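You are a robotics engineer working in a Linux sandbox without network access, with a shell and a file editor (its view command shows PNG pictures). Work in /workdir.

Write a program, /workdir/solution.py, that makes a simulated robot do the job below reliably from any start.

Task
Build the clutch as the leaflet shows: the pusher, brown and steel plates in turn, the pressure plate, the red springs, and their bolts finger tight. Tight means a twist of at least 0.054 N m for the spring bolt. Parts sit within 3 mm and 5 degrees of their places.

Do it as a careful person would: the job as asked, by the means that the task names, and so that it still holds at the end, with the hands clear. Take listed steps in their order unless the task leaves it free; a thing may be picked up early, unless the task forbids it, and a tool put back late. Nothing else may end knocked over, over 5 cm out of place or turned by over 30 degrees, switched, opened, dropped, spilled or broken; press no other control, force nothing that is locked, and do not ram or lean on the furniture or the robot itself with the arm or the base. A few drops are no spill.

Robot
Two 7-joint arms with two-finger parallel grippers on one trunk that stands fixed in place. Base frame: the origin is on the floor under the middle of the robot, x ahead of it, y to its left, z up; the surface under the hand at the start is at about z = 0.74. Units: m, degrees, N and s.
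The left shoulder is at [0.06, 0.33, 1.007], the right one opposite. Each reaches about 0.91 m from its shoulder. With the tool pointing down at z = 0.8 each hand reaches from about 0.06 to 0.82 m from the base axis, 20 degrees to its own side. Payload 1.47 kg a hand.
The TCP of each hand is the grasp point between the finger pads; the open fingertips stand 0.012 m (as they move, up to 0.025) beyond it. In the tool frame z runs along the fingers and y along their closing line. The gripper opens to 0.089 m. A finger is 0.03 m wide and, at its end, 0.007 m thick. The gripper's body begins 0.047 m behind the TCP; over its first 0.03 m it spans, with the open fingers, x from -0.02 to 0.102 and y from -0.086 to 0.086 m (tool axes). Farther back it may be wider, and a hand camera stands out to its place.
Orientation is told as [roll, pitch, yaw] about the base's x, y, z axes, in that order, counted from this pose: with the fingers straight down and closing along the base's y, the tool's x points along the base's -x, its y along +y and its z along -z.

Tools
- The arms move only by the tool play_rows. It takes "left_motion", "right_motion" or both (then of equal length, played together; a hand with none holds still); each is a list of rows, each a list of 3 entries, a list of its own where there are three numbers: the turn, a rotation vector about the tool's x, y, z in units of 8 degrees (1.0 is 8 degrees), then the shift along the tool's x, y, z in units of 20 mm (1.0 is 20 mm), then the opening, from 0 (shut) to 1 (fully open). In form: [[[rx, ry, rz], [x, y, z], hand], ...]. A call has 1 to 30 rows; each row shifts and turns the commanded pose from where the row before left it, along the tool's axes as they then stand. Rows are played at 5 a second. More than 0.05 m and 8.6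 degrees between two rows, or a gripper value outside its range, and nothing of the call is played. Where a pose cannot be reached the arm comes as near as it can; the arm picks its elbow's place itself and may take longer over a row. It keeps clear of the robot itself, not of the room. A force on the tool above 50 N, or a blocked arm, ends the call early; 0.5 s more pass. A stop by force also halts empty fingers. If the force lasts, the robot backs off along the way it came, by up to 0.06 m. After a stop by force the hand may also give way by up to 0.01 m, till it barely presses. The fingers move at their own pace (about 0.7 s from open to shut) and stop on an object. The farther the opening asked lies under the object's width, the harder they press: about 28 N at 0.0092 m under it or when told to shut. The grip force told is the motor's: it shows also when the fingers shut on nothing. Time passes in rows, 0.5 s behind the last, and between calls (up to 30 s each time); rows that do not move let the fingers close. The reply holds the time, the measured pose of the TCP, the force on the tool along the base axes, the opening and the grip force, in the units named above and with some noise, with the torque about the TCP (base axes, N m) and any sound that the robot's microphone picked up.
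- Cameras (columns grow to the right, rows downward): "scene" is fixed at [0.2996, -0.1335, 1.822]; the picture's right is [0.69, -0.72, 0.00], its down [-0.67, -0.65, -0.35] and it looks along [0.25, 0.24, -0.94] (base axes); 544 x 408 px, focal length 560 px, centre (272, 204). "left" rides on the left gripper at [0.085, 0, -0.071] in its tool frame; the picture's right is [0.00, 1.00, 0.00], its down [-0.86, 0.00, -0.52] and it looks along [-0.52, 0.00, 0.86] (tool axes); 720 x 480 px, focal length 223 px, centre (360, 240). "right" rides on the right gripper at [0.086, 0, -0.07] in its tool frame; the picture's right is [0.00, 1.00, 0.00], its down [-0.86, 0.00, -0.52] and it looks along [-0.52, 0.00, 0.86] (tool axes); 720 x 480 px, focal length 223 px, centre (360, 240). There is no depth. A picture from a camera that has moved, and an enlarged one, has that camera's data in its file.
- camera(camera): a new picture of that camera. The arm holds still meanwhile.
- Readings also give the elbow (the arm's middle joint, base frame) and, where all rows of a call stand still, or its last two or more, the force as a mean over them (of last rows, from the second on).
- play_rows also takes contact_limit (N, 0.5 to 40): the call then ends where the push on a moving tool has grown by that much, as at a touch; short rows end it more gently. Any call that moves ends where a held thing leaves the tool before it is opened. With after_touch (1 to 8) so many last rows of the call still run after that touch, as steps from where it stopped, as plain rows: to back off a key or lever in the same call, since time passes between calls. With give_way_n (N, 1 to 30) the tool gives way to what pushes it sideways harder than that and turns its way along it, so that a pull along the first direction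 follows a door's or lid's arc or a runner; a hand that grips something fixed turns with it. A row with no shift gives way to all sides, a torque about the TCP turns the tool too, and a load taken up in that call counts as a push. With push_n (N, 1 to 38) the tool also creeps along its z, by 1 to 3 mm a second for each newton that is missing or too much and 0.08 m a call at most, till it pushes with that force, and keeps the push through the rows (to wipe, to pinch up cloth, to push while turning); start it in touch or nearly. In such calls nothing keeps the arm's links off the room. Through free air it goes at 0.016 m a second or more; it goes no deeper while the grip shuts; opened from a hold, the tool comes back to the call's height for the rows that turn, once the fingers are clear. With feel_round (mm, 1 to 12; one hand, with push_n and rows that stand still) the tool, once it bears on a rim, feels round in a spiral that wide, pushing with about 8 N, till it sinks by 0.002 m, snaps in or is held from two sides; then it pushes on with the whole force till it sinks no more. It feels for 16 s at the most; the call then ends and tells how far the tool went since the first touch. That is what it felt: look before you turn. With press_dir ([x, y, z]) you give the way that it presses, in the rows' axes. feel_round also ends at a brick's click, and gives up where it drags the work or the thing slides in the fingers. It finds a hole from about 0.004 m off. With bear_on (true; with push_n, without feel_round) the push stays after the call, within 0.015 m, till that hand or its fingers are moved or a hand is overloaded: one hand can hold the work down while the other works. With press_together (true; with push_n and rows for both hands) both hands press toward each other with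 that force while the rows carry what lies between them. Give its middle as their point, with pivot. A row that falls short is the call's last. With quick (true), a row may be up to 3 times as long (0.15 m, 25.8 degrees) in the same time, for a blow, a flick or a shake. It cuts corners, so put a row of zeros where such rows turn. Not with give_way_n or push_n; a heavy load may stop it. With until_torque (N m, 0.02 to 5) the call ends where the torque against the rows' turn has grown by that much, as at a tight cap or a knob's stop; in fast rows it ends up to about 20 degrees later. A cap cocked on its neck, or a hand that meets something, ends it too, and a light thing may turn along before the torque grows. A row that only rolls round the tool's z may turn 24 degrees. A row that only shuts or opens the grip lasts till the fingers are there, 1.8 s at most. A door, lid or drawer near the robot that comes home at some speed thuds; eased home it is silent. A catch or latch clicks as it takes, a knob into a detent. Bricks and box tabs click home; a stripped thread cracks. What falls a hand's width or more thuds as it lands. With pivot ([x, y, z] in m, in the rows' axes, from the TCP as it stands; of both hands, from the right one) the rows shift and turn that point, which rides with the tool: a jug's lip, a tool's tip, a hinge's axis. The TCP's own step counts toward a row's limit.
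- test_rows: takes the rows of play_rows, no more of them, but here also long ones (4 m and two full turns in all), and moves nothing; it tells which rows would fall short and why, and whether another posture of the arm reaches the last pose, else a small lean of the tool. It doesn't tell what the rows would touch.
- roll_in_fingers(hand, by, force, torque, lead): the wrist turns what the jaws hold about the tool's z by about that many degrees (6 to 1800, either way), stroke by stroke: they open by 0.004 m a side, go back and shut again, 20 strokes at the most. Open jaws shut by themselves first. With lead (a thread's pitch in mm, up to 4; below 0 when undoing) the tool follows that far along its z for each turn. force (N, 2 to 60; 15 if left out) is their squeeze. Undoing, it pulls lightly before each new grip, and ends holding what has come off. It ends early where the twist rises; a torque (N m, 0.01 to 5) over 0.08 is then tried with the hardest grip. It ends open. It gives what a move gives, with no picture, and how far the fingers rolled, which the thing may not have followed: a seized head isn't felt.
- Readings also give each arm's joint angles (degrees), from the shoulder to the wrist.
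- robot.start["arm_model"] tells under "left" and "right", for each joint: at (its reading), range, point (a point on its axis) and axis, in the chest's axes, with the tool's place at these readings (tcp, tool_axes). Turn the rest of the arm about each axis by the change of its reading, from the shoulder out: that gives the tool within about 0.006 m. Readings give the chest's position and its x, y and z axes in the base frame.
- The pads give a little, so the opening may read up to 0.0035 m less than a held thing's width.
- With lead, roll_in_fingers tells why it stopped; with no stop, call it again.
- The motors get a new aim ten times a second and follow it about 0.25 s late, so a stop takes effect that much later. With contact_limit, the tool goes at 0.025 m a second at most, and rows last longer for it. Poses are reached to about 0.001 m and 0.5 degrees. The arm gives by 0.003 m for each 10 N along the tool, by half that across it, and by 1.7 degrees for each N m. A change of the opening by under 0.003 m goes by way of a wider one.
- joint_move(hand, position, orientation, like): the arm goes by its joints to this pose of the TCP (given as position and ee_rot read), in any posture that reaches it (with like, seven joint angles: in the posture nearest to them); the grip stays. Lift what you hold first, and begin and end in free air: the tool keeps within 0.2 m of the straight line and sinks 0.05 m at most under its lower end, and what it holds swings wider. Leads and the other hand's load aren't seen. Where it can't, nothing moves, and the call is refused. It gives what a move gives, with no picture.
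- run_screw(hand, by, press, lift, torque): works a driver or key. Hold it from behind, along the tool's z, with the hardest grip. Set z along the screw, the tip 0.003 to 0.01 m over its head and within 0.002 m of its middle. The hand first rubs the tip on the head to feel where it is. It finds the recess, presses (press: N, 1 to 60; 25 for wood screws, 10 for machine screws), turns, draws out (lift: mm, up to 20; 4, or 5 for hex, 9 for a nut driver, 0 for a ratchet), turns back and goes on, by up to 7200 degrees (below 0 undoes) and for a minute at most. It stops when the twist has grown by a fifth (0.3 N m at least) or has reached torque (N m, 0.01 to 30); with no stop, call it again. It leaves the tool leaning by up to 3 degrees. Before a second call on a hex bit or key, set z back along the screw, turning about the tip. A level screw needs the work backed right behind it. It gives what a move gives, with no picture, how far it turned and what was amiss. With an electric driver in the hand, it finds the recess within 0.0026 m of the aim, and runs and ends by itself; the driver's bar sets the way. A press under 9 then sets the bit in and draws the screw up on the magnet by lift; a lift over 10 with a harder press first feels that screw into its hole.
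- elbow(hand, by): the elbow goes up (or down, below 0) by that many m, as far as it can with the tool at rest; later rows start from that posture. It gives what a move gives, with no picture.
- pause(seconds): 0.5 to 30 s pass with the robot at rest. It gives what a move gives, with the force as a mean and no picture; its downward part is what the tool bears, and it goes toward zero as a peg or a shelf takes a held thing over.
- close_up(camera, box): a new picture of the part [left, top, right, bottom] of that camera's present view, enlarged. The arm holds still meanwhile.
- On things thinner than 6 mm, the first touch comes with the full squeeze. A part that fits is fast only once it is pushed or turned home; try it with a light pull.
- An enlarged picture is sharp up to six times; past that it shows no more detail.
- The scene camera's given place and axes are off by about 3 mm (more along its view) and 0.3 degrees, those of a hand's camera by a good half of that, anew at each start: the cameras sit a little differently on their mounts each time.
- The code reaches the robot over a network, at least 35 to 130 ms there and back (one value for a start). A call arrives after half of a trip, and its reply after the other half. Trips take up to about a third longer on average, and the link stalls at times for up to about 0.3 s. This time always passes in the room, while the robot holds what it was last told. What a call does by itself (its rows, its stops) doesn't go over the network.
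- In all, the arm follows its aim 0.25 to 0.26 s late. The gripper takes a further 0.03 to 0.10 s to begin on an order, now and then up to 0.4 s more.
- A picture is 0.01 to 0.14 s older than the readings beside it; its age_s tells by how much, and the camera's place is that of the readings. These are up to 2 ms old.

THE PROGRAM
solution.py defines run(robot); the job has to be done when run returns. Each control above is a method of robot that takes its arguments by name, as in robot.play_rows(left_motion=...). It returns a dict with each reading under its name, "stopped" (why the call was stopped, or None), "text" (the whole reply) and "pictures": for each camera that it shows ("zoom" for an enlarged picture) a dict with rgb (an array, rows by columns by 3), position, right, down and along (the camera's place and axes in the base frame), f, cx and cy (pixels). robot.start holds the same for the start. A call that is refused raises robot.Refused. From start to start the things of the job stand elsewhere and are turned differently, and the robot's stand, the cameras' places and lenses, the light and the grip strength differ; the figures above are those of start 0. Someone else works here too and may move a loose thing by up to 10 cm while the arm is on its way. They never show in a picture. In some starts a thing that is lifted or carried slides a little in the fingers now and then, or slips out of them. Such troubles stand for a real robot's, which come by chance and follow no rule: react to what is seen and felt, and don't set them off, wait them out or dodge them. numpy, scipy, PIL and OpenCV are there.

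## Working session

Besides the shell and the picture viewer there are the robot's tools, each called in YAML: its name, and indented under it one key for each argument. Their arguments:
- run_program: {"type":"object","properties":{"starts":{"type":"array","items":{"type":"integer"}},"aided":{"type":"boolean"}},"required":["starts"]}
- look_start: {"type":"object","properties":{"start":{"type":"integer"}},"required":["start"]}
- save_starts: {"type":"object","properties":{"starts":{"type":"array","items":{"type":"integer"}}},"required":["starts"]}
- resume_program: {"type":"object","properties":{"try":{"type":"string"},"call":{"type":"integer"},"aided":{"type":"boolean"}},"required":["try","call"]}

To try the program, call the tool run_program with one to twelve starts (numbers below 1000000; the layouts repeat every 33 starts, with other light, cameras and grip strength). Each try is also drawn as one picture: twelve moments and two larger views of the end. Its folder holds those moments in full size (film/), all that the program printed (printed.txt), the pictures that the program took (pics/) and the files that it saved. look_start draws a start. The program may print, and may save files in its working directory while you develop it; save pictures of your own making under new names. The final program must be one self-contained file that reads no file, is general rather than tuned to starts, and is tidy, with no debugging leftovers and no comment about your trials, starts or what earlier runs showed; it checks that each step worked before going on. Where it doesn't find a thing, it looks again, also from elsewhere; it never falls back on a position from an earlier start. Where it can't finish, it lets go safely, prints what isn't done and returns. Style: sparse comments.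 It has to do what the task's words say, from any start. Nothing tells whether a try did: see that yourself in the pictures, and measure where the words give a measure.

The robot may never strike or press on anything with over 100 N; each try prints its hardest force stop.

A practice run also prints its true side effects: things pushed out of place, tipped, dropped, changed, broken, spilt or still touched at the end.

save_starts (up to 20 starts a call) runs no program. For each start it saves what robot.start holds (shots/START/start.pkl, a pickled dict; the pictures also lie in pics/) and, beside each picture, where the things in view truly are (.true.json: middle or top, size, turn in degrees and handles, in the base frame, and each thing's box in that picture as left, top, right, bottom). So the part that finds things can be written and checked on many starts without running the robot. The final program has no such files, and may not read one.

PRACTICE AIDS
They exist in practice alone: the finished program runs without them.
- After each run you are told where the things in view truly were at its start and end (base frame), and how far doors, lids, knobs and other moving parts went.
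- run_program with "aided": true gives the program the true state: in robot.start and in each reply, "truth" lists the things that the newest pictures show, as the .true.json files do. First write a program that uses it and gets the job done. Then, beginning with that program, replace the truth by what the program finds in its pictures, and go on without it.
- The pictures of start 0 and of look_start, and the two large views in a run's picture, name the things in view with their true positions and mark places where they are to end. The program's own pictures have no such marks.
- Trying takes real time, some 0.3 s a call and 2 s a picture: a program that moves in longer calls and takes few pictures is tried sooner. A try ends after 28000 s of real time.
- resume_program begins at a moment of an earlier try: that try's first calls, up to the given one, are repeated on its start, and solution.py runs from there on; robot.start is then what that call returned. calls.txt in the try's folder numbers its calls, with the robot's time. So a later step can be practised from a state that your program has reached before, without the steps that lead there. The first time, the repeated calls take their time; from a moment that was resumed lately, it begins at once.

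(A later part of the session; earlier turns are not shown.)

```bash
cd /workdir && cat src/c_vision.py src/d_arms.py
```

```text
# ---------------------------------------------------------------- pictures

def eye_of(picture):
    u, _, vt = np.linalg.svd(np.stack([picture[k] for k in ("right", "down", "along")], 1))
    return Pose(np.array(picture["position"], float), u @ vt)


def sample(image, pixels, border=cv2.BORDER_REPLICATE):
    return cv2.remap(image, pixels.astype(np.float32), None, cv2.INTER_LINEAR, borderMode=border)


def disc(radius):
    return cv2.getStructuringElement(cv2.MORPH_ELLIPSE, (2 * int(radius) + 1,) * 2)


def chroma(image):
    logs = np.log(image + 8)
    return logs[..., ::2] - logs[..., 1:2]


def commonest_hue(images):
    hues = np.concatenate([chroma(image[::5, ::5]).reshape(-1, 2) for image in images])
    counts, reds, blues = np.histogram2d(*hues.T, bins=200, range=[[-1, 1]] * 2)
    i, j = np.unravel_index(cv2.GaussianBlur(counts, (0, 0), 1.5).argmax(), counts.shape)
    return np.array([reds[i], blues[j]], np.float32) + 0.005


def tint(image, table_hue, colour):
    """How surely each pixel has a colour, from 0 to 1, judged against the table's own."""
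    red, blue = np.moveaxis(chroma(image) - table_hue, -1, 0)
    cold = blue - red
    margin = {"red": red - 0.55, "brown": np.minimum(red - 0.15, 0.6 - red), "cold": cold - 0.17,
              "metal": np.minimum(cold - 0.17, 0.85 - cold), "any": 3 * (np.hypot(red, blue) - 0.055)}[colour]
    return np.clip(margin / 0.1 + 0.5, 0, 1)


class View:
    """A picture from the first of the hands (pose, opening) whose fingers may stand in it."""

    def __init__(self, picture, camera, hands, table_hue):
        self.image = cv2.GaussianBlur(np.asarray(picture["rgb"], np.float32), (0, 0), 1.0)
        self.f, self.centre = picture["f"], np.array([picture["cx"], picture["cy"]]) - 0.5
        self.hands, self.table_hue = hands, table_hue
        self.tool = hands[0][0]
        self.eye = self.tool @ camera

    def project(self, points):
        q = self.eye.local(points)
        return self.centre + self.f * q[..., :2] / np.maximum(q[..., 2:], 1e-3)

    def covers(self, points, margin=3):
        uv = self.project(points)
        return ((uv > margin) & (uv < np.array(self.image.shape[1::-1]) - margin - 1)).all(-1)

    def outline(self, shape, pose):
        points, tangents = shape.outline(pose.local(self.eye.p))
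        points, tangents = pose.at(points), tangents @ pose.R.T
        shown = self.covers(points)
        for tool, opening in self.hands:
            start = tool.local(points)
            boxes = finger_boxes(opening) + np.array([-1, 1])[:, None] * 0.8 * MM
            t = (boxes[:, :, None] - start) / (tool.local(self.eye.p) - start + 1e-9)
            shown &= ~(t.min(1).max(-1).clip(0) < t.max(1).min(-1).clip(None, 1)).any(0)
        return points[shown], tangents[shown]

    def patch(self, plane, half, step):
        """The picture as it falls on a plane's x and y, and where it is valid."""
        ticks = np.arange(-round(half / step), round(half / step) + 1) * step
        points = plane.at(np.stack([*np.meshgrid(ticks, ticks), np.zeros((len(ticks),) * 2)], -1))
        shrink = step * self.f / np.linalg.norm(plane.p - self.eye.p)
        image = cv2.GaussianBlur(self.image, (0, 0), 0.4 * shrink) if shrink > 2 else self.image
        return sample(image, self.project(points)), self.covers(points)

    def share(self, colour, points):
        """The share of these points that shows a colour."""
        return float(tint(sample(self.image, self.project(points)[None]), self.table_hue, colour).mean())

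    def cast(self, points, plane):
        """Where points appear on a plane, in its x and y."""
        eye, q = plane.local(self.eye.p), plane.local(points)
        return (eye + (q - eye) * eye[2] / (eye[2] - q[..., 2:]))[..., :2]

    def find_edges(self, points, tangents, reach):
        """For each point the pixel of the best edge across it, the normal, and its strength from 0 to 1."""
        uv = self.project(points)
        along = unit(self.project(points + 1e-4 * tangents) - uv)
        normal = along[:, ::-1] * [-1, 1]
        reach = max(1.5, reach * self.f / self.eye.local(points.mean(0))[2])
        steps = np.arange(-np.ceil(reach) - 1, np.ceil(reach) + 1.1, 0.5)
        path = uv[:, None] + normal[:, None] * steps[:, None]
        rows = [sample(self.image, path + k * along[:, None]) for k in (-1.5, 0, 1.5)]
        profile = sum(rows) / 3
        across = np.linalg.norm(profile[:, 2:] - profile[:, :-2], axis=2)
        lengthwise = np.linalg.norm(rows[2] - rows[0], axis=2)[:, 1:-1] / 3
        steps = steps[1:-1]
        peak = np.zeros_like(across, bool)
        peak[:, 1:-1] = (across[:, 1:-1] >= across[:, :-2]) & (across[:, 1:-1] >= across[:, 2:])
        merit = peak * np.sqrt(np.maximum(across - lengthwise, 0))
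        best = (merit * np.exp(-0.7 * (steps / reach) ** 2)).argmax(1).clip(1, len(steps) - 2)
        index = np.arange(len(points))
        a, b, c = (across[index, best + k] for k in (-1, 0, 1))
        shift = steps[best] + 0.25 * np.clip((a - c) / (a - 2 * b + c - 1e-9), -1, 1)
        return uv + normal * shift[:, None], normal, np.clip(merit[index, best] ** 2 / 7, 0, 1)


def nudged(pose, step, about):
    R = spin(step[3:])
    return Pose(about + step[:3] + R @ (pose.p - about), R @ pose.R)


def fit(views, shape, pose, reaches=(2, 1, 0.6, 0.4), spread=(5, 5, 5, 20, 20, 20), camera=None):
    """Pulls a shape onto the edges in the views.

    reaches are mm; spread tells how far the pose may be off, in mm and degrees along its own axes.
    Given the camera's seat on the tool, that is fitted too and returned beside the pose.
    """
    units = np.array([MM] * 3 + [np.radians(1)] * 3)
    frame = np.kron(np.eye(2), pose.R.T) / (np.array(spread) * units)[:, None]
    prior = np.zeros((12, 12))
    prior[:6, :6] = frame.T @ frame
    prior[6:, 6:] = np.diag((np.array([2, 2, 3.5, 0.25, 0.25, 0.25]) * units) ** -2.0)
    size = 6 if camera is None else 12
    moved = np.zeros(12)
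    for reach in np.repeat(reaches, 2) * MM:
        about = pose.at(shape.middle)
        rows, misses, weights = [], [], []
        for view in views:
            points, tangents = view.outline(shape, pose)
            if len(points) < 5:
                continue
            found, normal, strength = view.find_edges(points, tangents, reach)
            q = view.eye.local(points)
            depth = q[:, 2:]
            push = np.hstack([normal, -(normal * q[:, :2]).sum(1, keepdims=True) / depth])
            world = push @ view.eye.R.T
            rows.append(np.hstack([world, np.cross(points - about, world), -push, -np.cross(q, push)]))
            misses.append(((found - view.project(points)) * normal).sum(1) * depth[:, 0] / view.f)
            weights.append(strength)
        if not rows:
            break
        rows, misses, weights = np.vstack(rows)[:, :size], np.concatenate(misses), np.concatenate(weights)
        step = np.zeros(size)
        for scale in np.array([0.7, 0.5, 0.35, 0.35]) * reach:
            w = weights / (1 + ((misses - rows @ step) / scale) ** 2) / (0.5 * MM) ** 2
            step = np.linalg.solve((rows.T * w) @ rows + prior[:size, :size],
                                   rows.T @ (w * misses) - (prior @ moved)[:size])
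        moved[:size] += step
        pose = nudged(pose, step[:6], about)
        if camera is not None:
            camera = camera @ Pose(step[6:9], spin(step[9:]))
            for view in views:
                view.eye = view.tool @ camera
    return pose if camera is None else (pose, camera)


def support(views, shape, pose, within=0.35 * MM):
    """The share of a shape's edge points that lie on edges in the views."""
    votes = []
    for view in views:
        points, tangents = view.outline(shape, pose)
        if len(points) >= 5:
            found, _, strength = view.find_edges(points, tangents, within)
            pixels = max(0.8, within * view.f / view.eye.local(pose.p)[2])
            votes.append(strength * np.exp(-(np.linalg.norm(found - view.project(points), axis=1) / pixels) ** 2))
    return float(np.concatenate(votes).mean()) if votes else 0.0


def edge_field(image):
    """Edge directions as doubled angles, weak and strong edges counting nearly alike."""
    image = np.atleast_3d(image).astype(np.float32)
    gx, gy = (np.atleast_3d(cv2.Sobel(image, cv2.CV_32F, *d)) / 8 for d in ((1, 0), (0, 1)))
    field = np.dstack([(gx * gx - gy * gy).sum(2), 2 * (gx * gy).sum(2)])
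    power = np.linalg.norm(field, axis=2, keepdims=True) + 1e-6
    return cv2.GaussianBlur(field / power / (1 + 9 / np.sqrt(power)), (0, 0), 0.8)


def correlate(field, spots, along, step):
    """How well edge points with these tangents meet the field, summed, for each shift."""
    cells = np.round(spots / step).astype(int)
    half = np.abs(cells).max()
    kernel = np.zeros((2 * half + 1, 2 * half + 1, 2), np.float32)
    np.add.at(kernel, (cells[:, 1] + half, cells[:, 0] + half),
              np.stack([along[:, 1] ** 2 - along[:, 0] ** 2, -2 * along[:, 0] * along[:, 1]], 1))
    return cv2.matchTemplate(cv2.copyMakeBorder(field, *[half] * 4, cv2.BORDER_CONSTANT), kernel, cv2.TM_CCORR)


def match(field, view, shape, pose, plane, step):
    """How well a shape's outline meets the field for each shift along the plane."""
    points, tangents = shape.outline(pose.local(view.eye.p))
    points = pose.at(points)
    spots = view.cast(points, plane)
    along = unit(view.cast(points + 1e-4 * tangents @ pose.R.T, plane) - spots)
    return correlate(field, spots, along, step) / len(points)


def directions(count):
    k = np.arange(count) + 0.5
    z = 1 - 2 * k / count
    return heading(k * 137.508) * np.sqrt(1 - z * z)[:, None] + z[:, None] * Z


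def search(views, shape, turns, centre, span, step=0.7 * MM, keep=1):
    """Rough poses of a shape whose middle is within span (mm) of centre, best first."""
    counts = np.round(np.array(span) * MM / (1.6 * step))
    places = centre + 1.6 * step * np.stack(np.meshgrid(*[np.arange(-n, n + 1) for n in counts]), -1).reshape(-1, 3)
    looks = []
    for view in views:
        plane = Pose(centre, swing(Z, unit(view.eye.p - centre)))
        spots = view.cast(places, plane)
        image, valid = view.patch(plane, np.abs(spots).max() + 1.1 * shape.radius + 2 * step, step)
        if shape is SPRING:
            image = 150 * cv2.morphologyEx(tint(image, view.table_hue, "red"), cv2.MORPH_CLOSE, disc(3))
        cells = np.round(spots / step).astype(int) + len(image) // 2
        looks.append((view, plane, edge_field(image) * valid[..., None], cells[:, 1] * len(image) + cells[:, 0]))
    found = []
    for R in turns:
        pose = Pose(centre - R @ shape.middle, R)
        scores = sum(match(field, view, shape, pose, plane, step).ravel()[cells] for view, plane, field, cells in looks)
        found.append((scores.max(), pose.shifted(places[scores.argmax()] - centre)))
    best = []
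    for _, pose in sorted(found, key=lambda f: -f[0]):
        if len(best) < keep and all(between(pose.axis, other.axis) > 22 for other in best):
            best.append(pose)
    return best


def recognise_part(views, shapes, centre):
    """The small part that best explains the views: its shape, pose and support."""
    found, span = [], (10, 10, 14)
    for shape in shapes:
        turns = [swing(Z, axis) for axis in directions(260) if shape is not SPRING or axis[2] > 0]
        guesses = [(pose, 20, 0) for pose in search(views, shape, turns, centre, span, keep=3)]
        guesses += [(search(views, shape, [R], centre, span)[0], 0.01, 0.04) for R in (np.eye(3), turn(X, 180))]
        for pose, tilt, bonus in guesses:
            pose = fit(views, shape, pose, (2, 1.2, 0.8, 0.5, 0.3), (5, 5, 5, tilt, tilt, 1))
            found.append((shape, pose, support(views, shape, pose) + bonus))
    return max(found, key=lambda f: f[2])


def recognise_plate(views, shape, centre):
    """A plate's shape, pose and support."""
    found = []
    leans = [swing(Z, axis) for axis in directions(1000) if axis[2] > 0.88]
    for rough in (search(views, shape, turns, centre, (10, 10, 16), 1.2 * MM)[0] for turns in ([np.eye(3)], leans)):
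        turns = [rough.rolled(yaw).R for yaw in range(0, shape.period, 3)]
        pose = search(views, shape, turns, rough.at(shape.middle), (2, 2, 4), 1.0 * MM)[0]
        pose = fit(views, shape, pose, (2.5, 1.5, 1, 0.5), (3, 3, 5, 4, 4, 3))
        found.append((shape, pose, support(views, shape, pose)))
    return max(found, key=lambda f: f[2])


# ---------------------------------------------------------------- arms

TRAVEL_HEIGHT = TABLE + 0.18


@dataclass(eq=False)
class Load:
    """What a hand holds: its pose in the tool's frame, by which end, and where the tool picked it up."""
    shape: Shape
    pose: Pose
    width: float
    end: int = 1
    origin: Pose = None


class Arm:
    """One arm with its gripper and camera; `latest` holds the readings that both arms share."""

    def __init__(self, robot, name, latest):
        self.robot, self.name, self.latest = robot, name, latest
        self.side = 1 if name == "left" else -1
        self.shoulder = np.array(latest["chest position"]) + [0.06, 0.33 * self.side, 0]
        self.rest = Pose(self.shoulder + [0.3, 0.07 * self.side, 0.07], pointing_down(170 * self.side))
        self.opening = FULLY_OPEN
        self.lens = robot.start["pictures"][name]
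        self.camera = self.pose.inverse() @ eye_of(self.lens)
        self.other = self.load = self.table_hue = None

    @property
    def pose(self):
        R = Rotation.from_euler("xyz", self.latest[f"{self.name}_ee_rot"], degrees=True).as_matrix()
        return Pose(np.array(self.latest[f"{self.name}_position"]), R @ TOOL_DOWN)

    @property
    def width(self):
        return self.latest[f"{self.name}_grip_width"]

    def call(self, tool, **arguments):
        try:
            reply = getattr(self.robot, tool)(**arguments)
        except self.robot.Refused as refusal:
            raise Trouble(f"{tool} was refused: {refusal}") from refusal
        self.latest.update(reply)
        return reply

    def outward(self, point):
        return bearing(point - self.shoulder)

    def facing(self, point, lean=0):
        """The tool's turn with the camera outward and the fingers leaning that way."""
        return pointing_down(self.outward(point) + 180) @ turn(Y, lean)

    def stretch(self, pose):
        """The distance from shoulder to wrist that a pose asks for."""
        d = pose.local(self.shoulder) + 0.247 * Z
        return np.hypot(np.hypot(d[0], d[1]) - 0.076, d[2])

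    def posture(self, pose):
        """The tool's swing out of the vertical, and its yaw counted from the camera facing outward."""
        S = swing(-Z, pose.axis)
        return rotvec_of(S), wrap(bearing((S.T @ pose.R @ TOOL_DOWN)[:, 0]) - self.outward(pose.p) - 180)

    def effort(self, pose):
        """How awkward a pose is for the arm; infinite if it is out of range."""
        stretch, (lean, yaw) = self.stretch(pose), self.posture(pose)
        backward = max(0, -pose.axis @ heading(self.outward(pose.p)))
        if not 0.24 < stretch < 0.63 or abs(yaw) > 135 or backward > 0.6:
            return np.inf
        return (yaw / 100) ** 2 + 0.8 * lean @ lean + 4 * backward ** 2 + (max(0, stretch - 0.55) / 0.08) ** 2

    def route(self, targets, step, turn_step, ease=False):
        """Poses from here through the targets, never rolling the wrist through its stop."""
        poses = [self.pose]
        for end in targets:
            start = poses[-1]
            (s0, y0), (s1, y1) = self.posture(start), self.posture(end)
            y0, y1 = y0 + self.outward(start.p) + 180, y1 + self.outward(end.p) + 180
            turned = np.hypot(np.degrees(np.linalg.norm(s1 - s0)), y1 - y0)
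            count = int(max(np.linalg.norm(end.p - start.p) / step, turned / turn_step)) + 1
            shares = np.arange(1, count + 1) / count
            if ease and end is targets[-1]:
                shares = np.r_[shares[:-1], 1 - np.array([0.4, 0.1, 0, 0]) / count]
            poses += [Pose(start.p + (end.p - start.p) * t, spin(s0 + (s1 - s0) * t) @ pointing_down(y0 + (y1 - y0) * t))
                      for t in shares]
        return [a.inverse() @ b for a, b in zip(poses, poses[1:])]

    def rows(self, steps):
        return {f"{self.name}_motion": [[(np.degrees(rotvec_of(s.R)) / 8).tolist(), (s.p / 0.02).tolist(),
                                         float(self.opening / FULLY_OPEN)] for s in steps]}

    def play(self, steps, **options):
        """Plays steps in the tool's frame; False if a contact limit ended them."""
        for first in range(0, len(steps), 30):
            stopped = self.call("play_rows", **self.rows(steps[first:first + 30]), **options)["stopped"]
            if self.load and self.width < self.load.width - max(2.5 * MM, 0.4 * self.load.width):
                lost, self.load = self.load, None
                raise Trouble(f"the {lost.shape.name} left the {self.name} hand")
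            if stopped and not options:
                raise Trouble(stopped)
            if stopped:
                return False
        return True

    def is_at(self, pose):
        error = self.pose.inverse() @ pose
        return np.linalg.norm(error.p) < 5 * MM and np.linalg.norm(rotvec_of(error.R)) < np.radians(3)

    def move(self, *targets):
        self.play(self.route(targets, 0.035, 7.5, ease=True))

    def jump(self, pose):
        """Goes to a pose by the joints, into the arm's natural posture."""
        angles = Rotation.from_matrix(pose.R @ TOOL_DOWN).as_euler("xyz", degrees=True)
        like = [-self.side * self.outward(pose.p), -30, 0, 125, 0, 85, self.side * self.posture(pose)[1]]
        self.call("joint_move", hand=self.name, position=pose.p.tolist(), orientation=angles.tolist(), like=like)

    def way_up(self, pose):
        """From a pose straight up, then to travel height, clear of the leaflet and well within reach."""
        if pose.p[2] >= TRAVEL_HEIGHT:
            return [pose]
        top = pose.shifted(Z * (TRAVEL_HEIGHT - pose.p[2]))
        back = max(0, self.stretch(top) - 0.6, top.p[0] - 0.72)
        return [pose.shifted(Z * min(0.04, top.p[2] - pose.p[2])), top.shifted(-back * heading(self.outward(pose.p)))]

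    def way_to(self, target):
        return self.way_up(self.pose) + self.way_up(target)[::-1] + [target.shifted(0)]

    def would_reach(self, target):
        reply = self.robot.test_rows(**self.rows(self.route(self.way_to(target), 0.15, 30)[:30]))
        return not any("fall short" in key for key in reply)

    def travel(self, target):
        self.move(*self.way_to(target))
        if not self.is_at(target):
            self.move(*self.way_up(self.pose))
            self.jump(self.rest)
            self.move(*self.way_to(target))
        if not self.is_at(target):
            raise Trouble(f"the {self.name} hand cannot get where it should")

    def park(self):
        if not self.is_at(self.rest):
            if self.pose.p[2] < TRAVEL_HEIGHT + 0.08 or self.pose.tilt < 170:
                self.move(*self.way_up(self.pose), self.rest)
            self.jump(self.rest)

    def settle(self, target, within=0.4 * MM, tries=8):
        """Creeps up on a nearby pose against the joints' friction."""
        if not self.is_at(target):
            self.move(target)
        if not self.is_at(target):
            raise Trouble(f"the {self.name} hand cannot get where it should")
        for attempt in range(tries):
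            error = self.pose.inverse() @ target
            twist = rotvec_of(error.R)
            twisted = np.degrees(np.linalg.norm(twist)) > 0.6
            if np.linalg.norm(error.p * [1, 1, 0.6]) < within * (1 + attempt / tries) and not twisted:
                return
            gain = 0.45 if np.linalg.norm(error.p) < 1.5 * MM else 0.85
            self.play([Pose(gain * error.p, spin(0.7 * twist * twisted))])

    def slide(self, end, way, stride=5 * MM, limit=4):
        """Goes along a line in short strokes, steering back onto it after each; returns how far it fell short."""
        for _ in range(int(np.linalg.norm(end.p - self.pose.p) / stride) + 4):
            here = self.pose
            left = (end.p - here.p) @ way
            step = way * min(left, stride) + 0.6 * (end.p - here.p - left * way)
            if left < 0.6 * MM or not self.play([Pose(here.R.T @ step, np.eye(3))], contact_limit=limit):
                break
        return (end.p - self.pose.p) @ way

    def withdraw(self, way, distance):
        if self.slide(self.pose.shifted(way * distance), way, 12 * MM, 15) > 3 * MM:
            raise Trouble(f"the {self.name} hand is caught")

    def grip(self, opening):
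        self.opening = opening
        self.play([flat(0, 0, 0)] * 2)

    def take(self, shape, pose, width, end=1):
        """Shuts the fingers on a part that is at this pose."""
        self.grip(0)
        if abs(self.width - width + 0.8 * MM) > 2 * MM:
            self.grip(width + 8 * MM)
            raise Trouble(f"the fingers did not shut on the {shape.name}")
        self.load = Load(shape, self.pose.inverse() @ pose, width, end)

    def release(self, gap):
        width, self.load = self.load.width, None
        self.grip(width + gap)

    def picture(self, box):
        picture = self.call("close_up", camera=self.name, box=[float(v) for v in box])["pictures"]["zoom"]
        return View(picture, self.camera, [(arm.pose, arm.width) for arm in (self, self.other)], self.table_hue)

    def look(self, point, radius):
        """An enlarged picture of what lies within radius of a point."""
        q = (self.pose @ self.camera).local(point)
        size = np.array(self.lens["rgb"].shape[1::-1])
        middle = self.lens["f"] * q[:2] / q[2] + [self.lens["cx"], self.lens["cy"]]
        half = np.clip(self.lens["f"] * radius * (q @ q) / q[2] ** 3, size[1] / 12, size[1] / 2) * size / size[1]
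        middle = np.clip(middle, half, size - half)
        return self.picture(np.r_[middle - half, middle + half])
```

```bash
cd /workdir && cat src/e_survey.py src/f_grasps.py
```

```text
# ---------------------------------------------------------------- survey of the table
# A stencil gives the distance in mm from a thing's outline, below zero inside it.

def ring_stencil(x, y):
    return np.abs(np.hypot(x, y) - 49.5) - 5


def disc_stencil(radius):
    return lambda x, y: np.hypot(x, y) - radius


def block_stencil(x0, x1, y0, y1, *_):
    return lambda x, y: np.maximum(np.maximum(x0 - x, x - x1), np.maximum(y0 - y, y - y1))


def leaflet_stencil(x, y):
    return np.where(x < 20, block_stencil(0, 99, -210, 210)(x, y), 99)


@dataclass(eq=False)
class Loose:
    """A part on the table: the shapes it may have, about where its middle is, and its pose once known."""
    shapes: list
    place: np.ndarray
    pose: Pose = None


class Survey:
    """Where things are, from their colour and outline in views from high above."""
    STEP = 2 * MM
    XS, YS = np.arange(0.27, 0.97, STEP), np.arange(-0.5, 0.64, STEP)

    def __init__(self, views, crown):
        self.views = views
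        self.weights = [np.ones(view.image.shape[:2], np.float32) for view in views]
        self.leaflets = self.by_colour("cold", leaflet_stencil, 220, [0], range(-30, 31, 3), 0.6)
        for pose in self.leaflets:
            self.blank(pose, [(x, y, z) for x, z in ((-4, 0), (150, 270), (250, 0)) for y in (-225, 225)])
        self.basket = self.find_basket(crown)
        self.trays = self.by_edges(TRAY, range(0, 180, 2), 2)
        self.loose = []
        for shape, colour, stencil in ((COVER, "metal", disc_stencil(54.5)), (BROWN, "brown", ring_stencil),
                                       (STEEL, "metal", ring_stencil)):
            for pose in self.by_colour(colour, stencil, 56, [3, 13, 23], least=0.7 if shape is COVER else 0.3):
                self.loose.append(Loose([shape], pose.p))
                self.blank(pose, np.r_[circle(63, -3)[:, 0], circle(63, 3)[:, 0]])
        self.racks = self.by_edges(RACK, range(0, 360, 4), 1)
        heights = np.full((len(self.YS), len(self.XS)), 15.0)
        for poses, block, height in ((self.trays, TRAY_BLOCKS[0], 22), (self.racks, RACK_BLOCKS[0], 27)):
            for pose in poses:
                heights[block_stencil(*block)(*(pose.local(self.grid(0)) / MM).T[:2]).T < 0] = height
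        for shapes, colour in (([SPRING], "red"), ([BOLT, PUSHER], "metal")):
            poses = self.by_colour(colour, disc_stencil(8), 20, [heights], least=0.3, rim=(9, 16), strict=1.6)
            self.loose += [Loose(shapes, pose.p) for pose in poses]
        self.views = self.weights = None

    def grid(self, height):
        return np.stack(np.broadcast_arrays(self.XS, self.YS[:, None], TABLE + height * MM), -1)

    def mosaic(self, layers, height, after=np.atleast_3d):
        """The mean of one layer per view as they fall on a level."""
        total = count = 0
        points = self.grid(height)
        for view, layer, weight in zip(self.views, layers, self.weights):
            pixels = view.project(points)
            share = sample(weight, pixels, cv2.BORDER_CONSTANT)[..., None]
            total, count = total + share * after(sample(layer, pixels)), count + share
        return total / np.maximum(count, 0.5)

    def peaks(self, trials, least, apart):
        """Poses at the best scores of (scores, height, yaw), at least `apart` mm from each other."""
        best, heights, yaws = np.zeros((3, len(self.YS), len(self.XS)), np.float32)
        for scores, height, yaw in trials:
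            better = scores > best
            for kept, new in ((best, scores), (heights, height), (yaws, yaw)):
                np.copyto(kept, new, where=better)
        found = []
        while best.max() > least:
            i, j = np.unravel_index(best.argmax(), best.shape)
            found.append(flat(self.XS[j], self.YS[i], TABLE + heights[i, j] * MM, yaws[i, j]))
            cv2.circle(best, (int(j), int(i)), int(apart * MM / self.STEP), 0, -1)
        return found

    def by_colour(self, colour, stencil, size, heights, yaws=(0,), least=0.4, rim=(1, 10), strict=1.0):
        """Poses at which a stencil of that radius holds the colour and its rim does not, best first."""
        masks = [tint(view.image, view.table_hue, colour) for view in self.views]
        ticks = np.arange(-((size + rim[1]) // 2), (size + rim[1]) // 2 + 1) * 2.0
        grid = np.stack(np.broadcast_arrays(ticks, ticks[:, None], 0), -1)

        def trials():
            for height in heights:
                mosaic = self.mosaic(masks, height)
                for yaw in yaws:
                    distance = stencil(*np.moveaxis(grid @ turn(Z, yaw), -1, 0)[:2])
                    inside, outside = distance < 0, (distance > rim[0]) & (distance < rim[1])
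                    kernel = np.float32(inside / inside.sum() - strict * outside / outside.sum())
                    yield cv2.filter2D(mosaic, -1, kernel, borderType=cv2.BORDER_CONSTANT), height, yaw
        return self.peaks(trials(), least, size)

    def by_edges(self, shape, yaws, count):
        """Poses of things on the table whose flat tops meet the edges in the views."""
        points, tangents = shape.edges[:, 0], shape.edges[:, 1]
        levels = [(cv2.pyrDown(self.mosaic([view.image for view in self.views], z / MM, edge_field)), points[:, 2] == z)
                  for z in np.unique(points[:, 2])]

        def trials():
            for yaw in yaws:
                R = turn(Z, yaw).T[:, :2]
                scores = sum(correlate(field, points[on] @ R, tangents[on] @ R, 2 * self.STEP) for field, on in levels)
                yield cv2.pyrUp(scores / len(points))[:len(self.YS), :len(self.XS)], 0, yaw
        return [self.refined(shape, pose) for pose in self.peaks(trials(), 0.1, shape.radius / MM)[:count]]

    def refined(self, shape, pose):
        views = [view for view in self.views if view.covers(pose.p, -50)]
        return fit(views, shape, pose, (4, 3, 2, 1.3), (5, 5, 0.01, 0.01, 0.01, 3))

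    def find_basket(self, crown):
        for rough in self.by_colour("cold", block_stencil(*BASE_BLOCKS[0]), 112, [16], range(0, 180, 5), 0.3)[:3]:
            views = [view for view in self.views if view.covers(rough.p, -50)]
            turns = [turn(Z, rough.yaw + off) for off in (-4, -2, 0, 2, 4)]
            pose = search(views, crown, turns, np.r_[rough.p[:2], TABLE] + crown.middle, (18, 18, 0), 1.2 * MM)[0]
            pose = self.refined(crown, pose)
            if support(views, crown, pose, 1.2 * MM) > 0.3:
                self.blank(pose, np.r_[rectangle(-85, 85, -75, 75, 14)[:, 0], circle(63, 72)[:, 0], [Z * 122]])
                return pose
        return None

    def blank(self, pose, points):
        """Leaves what lies within the hull of a thing's points (mm) out of later searches."""
        for view, weight in zip(self.views, self.weights):
            corners = view.project(pose.at(np.array(points) * MM)).clip(-1e4, 1e4)
            cv2.fillConvexPoly(weight, cv2.convexHull(corners.astype(np.int32)), 0)


# ---------------------------------------------------------------- free space and grasps

FINGER_GAP = 3.5 * MM


class Relief:
    """Heights over the table around a place, grown sideways by several margins."""
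    MARGINS = {0: 7.0, 1: 4.0, 2: 2.2, 3: 1.2, 5: 0.5, 8: 0.15, 12: 0.0}
    HALF = 300

    def __init__(self, focus, things):
        self.corner = focus[:2] - self.HALF * MM
        outlines = []
        for pose, blocks, pegs in things:
            outlines += [pose.at(np.array([(x, y, top) for x in (x0, x1) for y in (y0, y1)]) * MM)
                         for x0, x1, y0, y1, top in blocks]
            outlines += [pose.at(circle(r, top, 24, (x, y))[:, 0] * MM) for x, y, r, top in pegs]
        heights = np.zeros((2 * self.HALF,) * 2, np.uint16)
        for outline in sorted(outlines, key=lambda points: points[:, 2].max()):
            cv2.fillConvexPoly(heights, cv2.convexHull(self.cells(outline)), round((outline[:, 2].max() - TABLE) / MM))
        self.maps = {margin: cv2.dilate(heights, disc(margin)) for margin in self.MARGINS}

    def cells(self, points):
        return np.round((points[:, :2] - self.corner) / MM).astype(np.int32)

    def risk(self, points):
        """0 where all points are well clear, more the closer they come, infinite if they touch."""
        x, y = self.cells(points).clip(0, 2 * self.HALF - 1).T
        above, risk = (points[:, 2] - TABLE) / MM, np.inf
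        for margin, heights in self.maps.items():
            if (above < heights[y, x] + 1 + 0.15 * margin).any():
                break
            risk = self.MARGINS[margin]
        return risk


@dataclass(eq=False)
class Grasp:
    tool: Pose
    width: float
    cost: float = 0.0
    end: int = 1


def end_face(shape, pose, end):
    """The frame at one end of a small part, its z pointing away from the part."""
    pose = pose if end > 0 else pose.flipped(shape.middle)
    return pose.shifted(2 * shape.middle[2] * pose.axis)


def end_grasp(depth, pitch=0.0, offset=15):
    """The tool in an end's frame, the pads' deepest corner `depth` mm down and `offset` mm beside the axis."""
    side, R = np.copysign(1, pitch), TOOL_DOWN @ turn(Y, pitch)
    return Pose(np.array([side * offset, 0, -depth]) * MM - R @ [-15 * MM * side, 0, TIP], R)


def part_grasps(shape, pose):
    """Ways to hold a small part by one end that leave its other end free."""
    for end, (width, depth) in shape.ends.items():
        face, axis = end_face(shape, pose, end), np.arange(-depth + 0.25, 0, 0.5)[:, None] * Z * MM
        for pitch in np.outer([0.0, 10, 20, 30, 40, 55, 70, 80, 90], [1, -1]).ravel():
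            for offset in (15, 10, 5, 1, -3, -6):
                tool = end_grasp(depth, pitch, offset)
                x, _, z = tool.local(axis).T / MM
                sine, cosine = np.abs(heading(pitch)[1::-1])
                contact = 0.5 * ((np.abs(x) < 15 - 3 * cosine) & (z < TIP / MM - 1.5 - 2.5 * sine)).sum()
                cost = 0.5 * max(0, 6 - contact) + abs(pitch) / 90 + (15 - offset) / 50
                for roll in range(0, 360, 12) if contact >= 3 else ():
                    grasp = Grasp(face.rolled(roll) @ tool, width * MM, cost, end)
                    if grasp.tool.tilt > 134:
                        yield grasp


def plate_grasps(shape, pose):
    """Ways to hold the pressure plate by its knob, or a ring across a tab or tooth."""
    if shape is COVER:
        for yaw in range(45, 405, 90):
            yield Grasp(pose @ Pose(Z * (15 * MM + TIP), pointing_down(yaw)), 22 * MM)
        return
    radius, width = (51.05, 18.3) if shape is BROWN else (47.8, 13.4)
    for angle in np.arange(0, 360, 1.5):
        off = abs(wrap(angle, shape.period))
        for side in (90, -90) if off <= 16.5 else ():
            tool = Pose((heading(angle) * radius - 2.2 * Z) * MM + TIP * Z, pointing_down(angle + side))
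            yield Grasp(pose @ tool, width * MM, (off / 13) ** 4)


def upright_turns(arm, shape, held, place, yaws):
    """The easiest tool pose, with its effort, that has a held part upright at a place."""
    tools = [Pose(place, turn(Z, yaw)) @ held.inverse() for yaw in yaws]
    return min(((arm.effort(tool), tool) for tool in tools), key=lambda option: option[0])


def squared(shape, held, end):
    """A small part's pose in the tool, lying between the pads, and a spring's held end on top."""
    if shape is SPRING and end < 0:
        held = held.flipped(shape.middle)
    R = axes_from(Y, held.axis * [1, 0, 1])
    return Pose(held.at(shape.middle) - R @ shape.middle, R)


def can_place(shape, held, end):
    """Whether a small part can go to its seat as it is held."""
    pitch = np.degrees(np.arctan2(held.axis[0], -held.axis[2]))
    if shape is PUSHER:
        return end > 0 and abs(pitch) < 4 and abs(held.p[0]) < 3 * MM and held.p[2] > TIP + 13.3 * MM
    return (end > 0 or shape is SPRING) and -16 < pitch < 42
```

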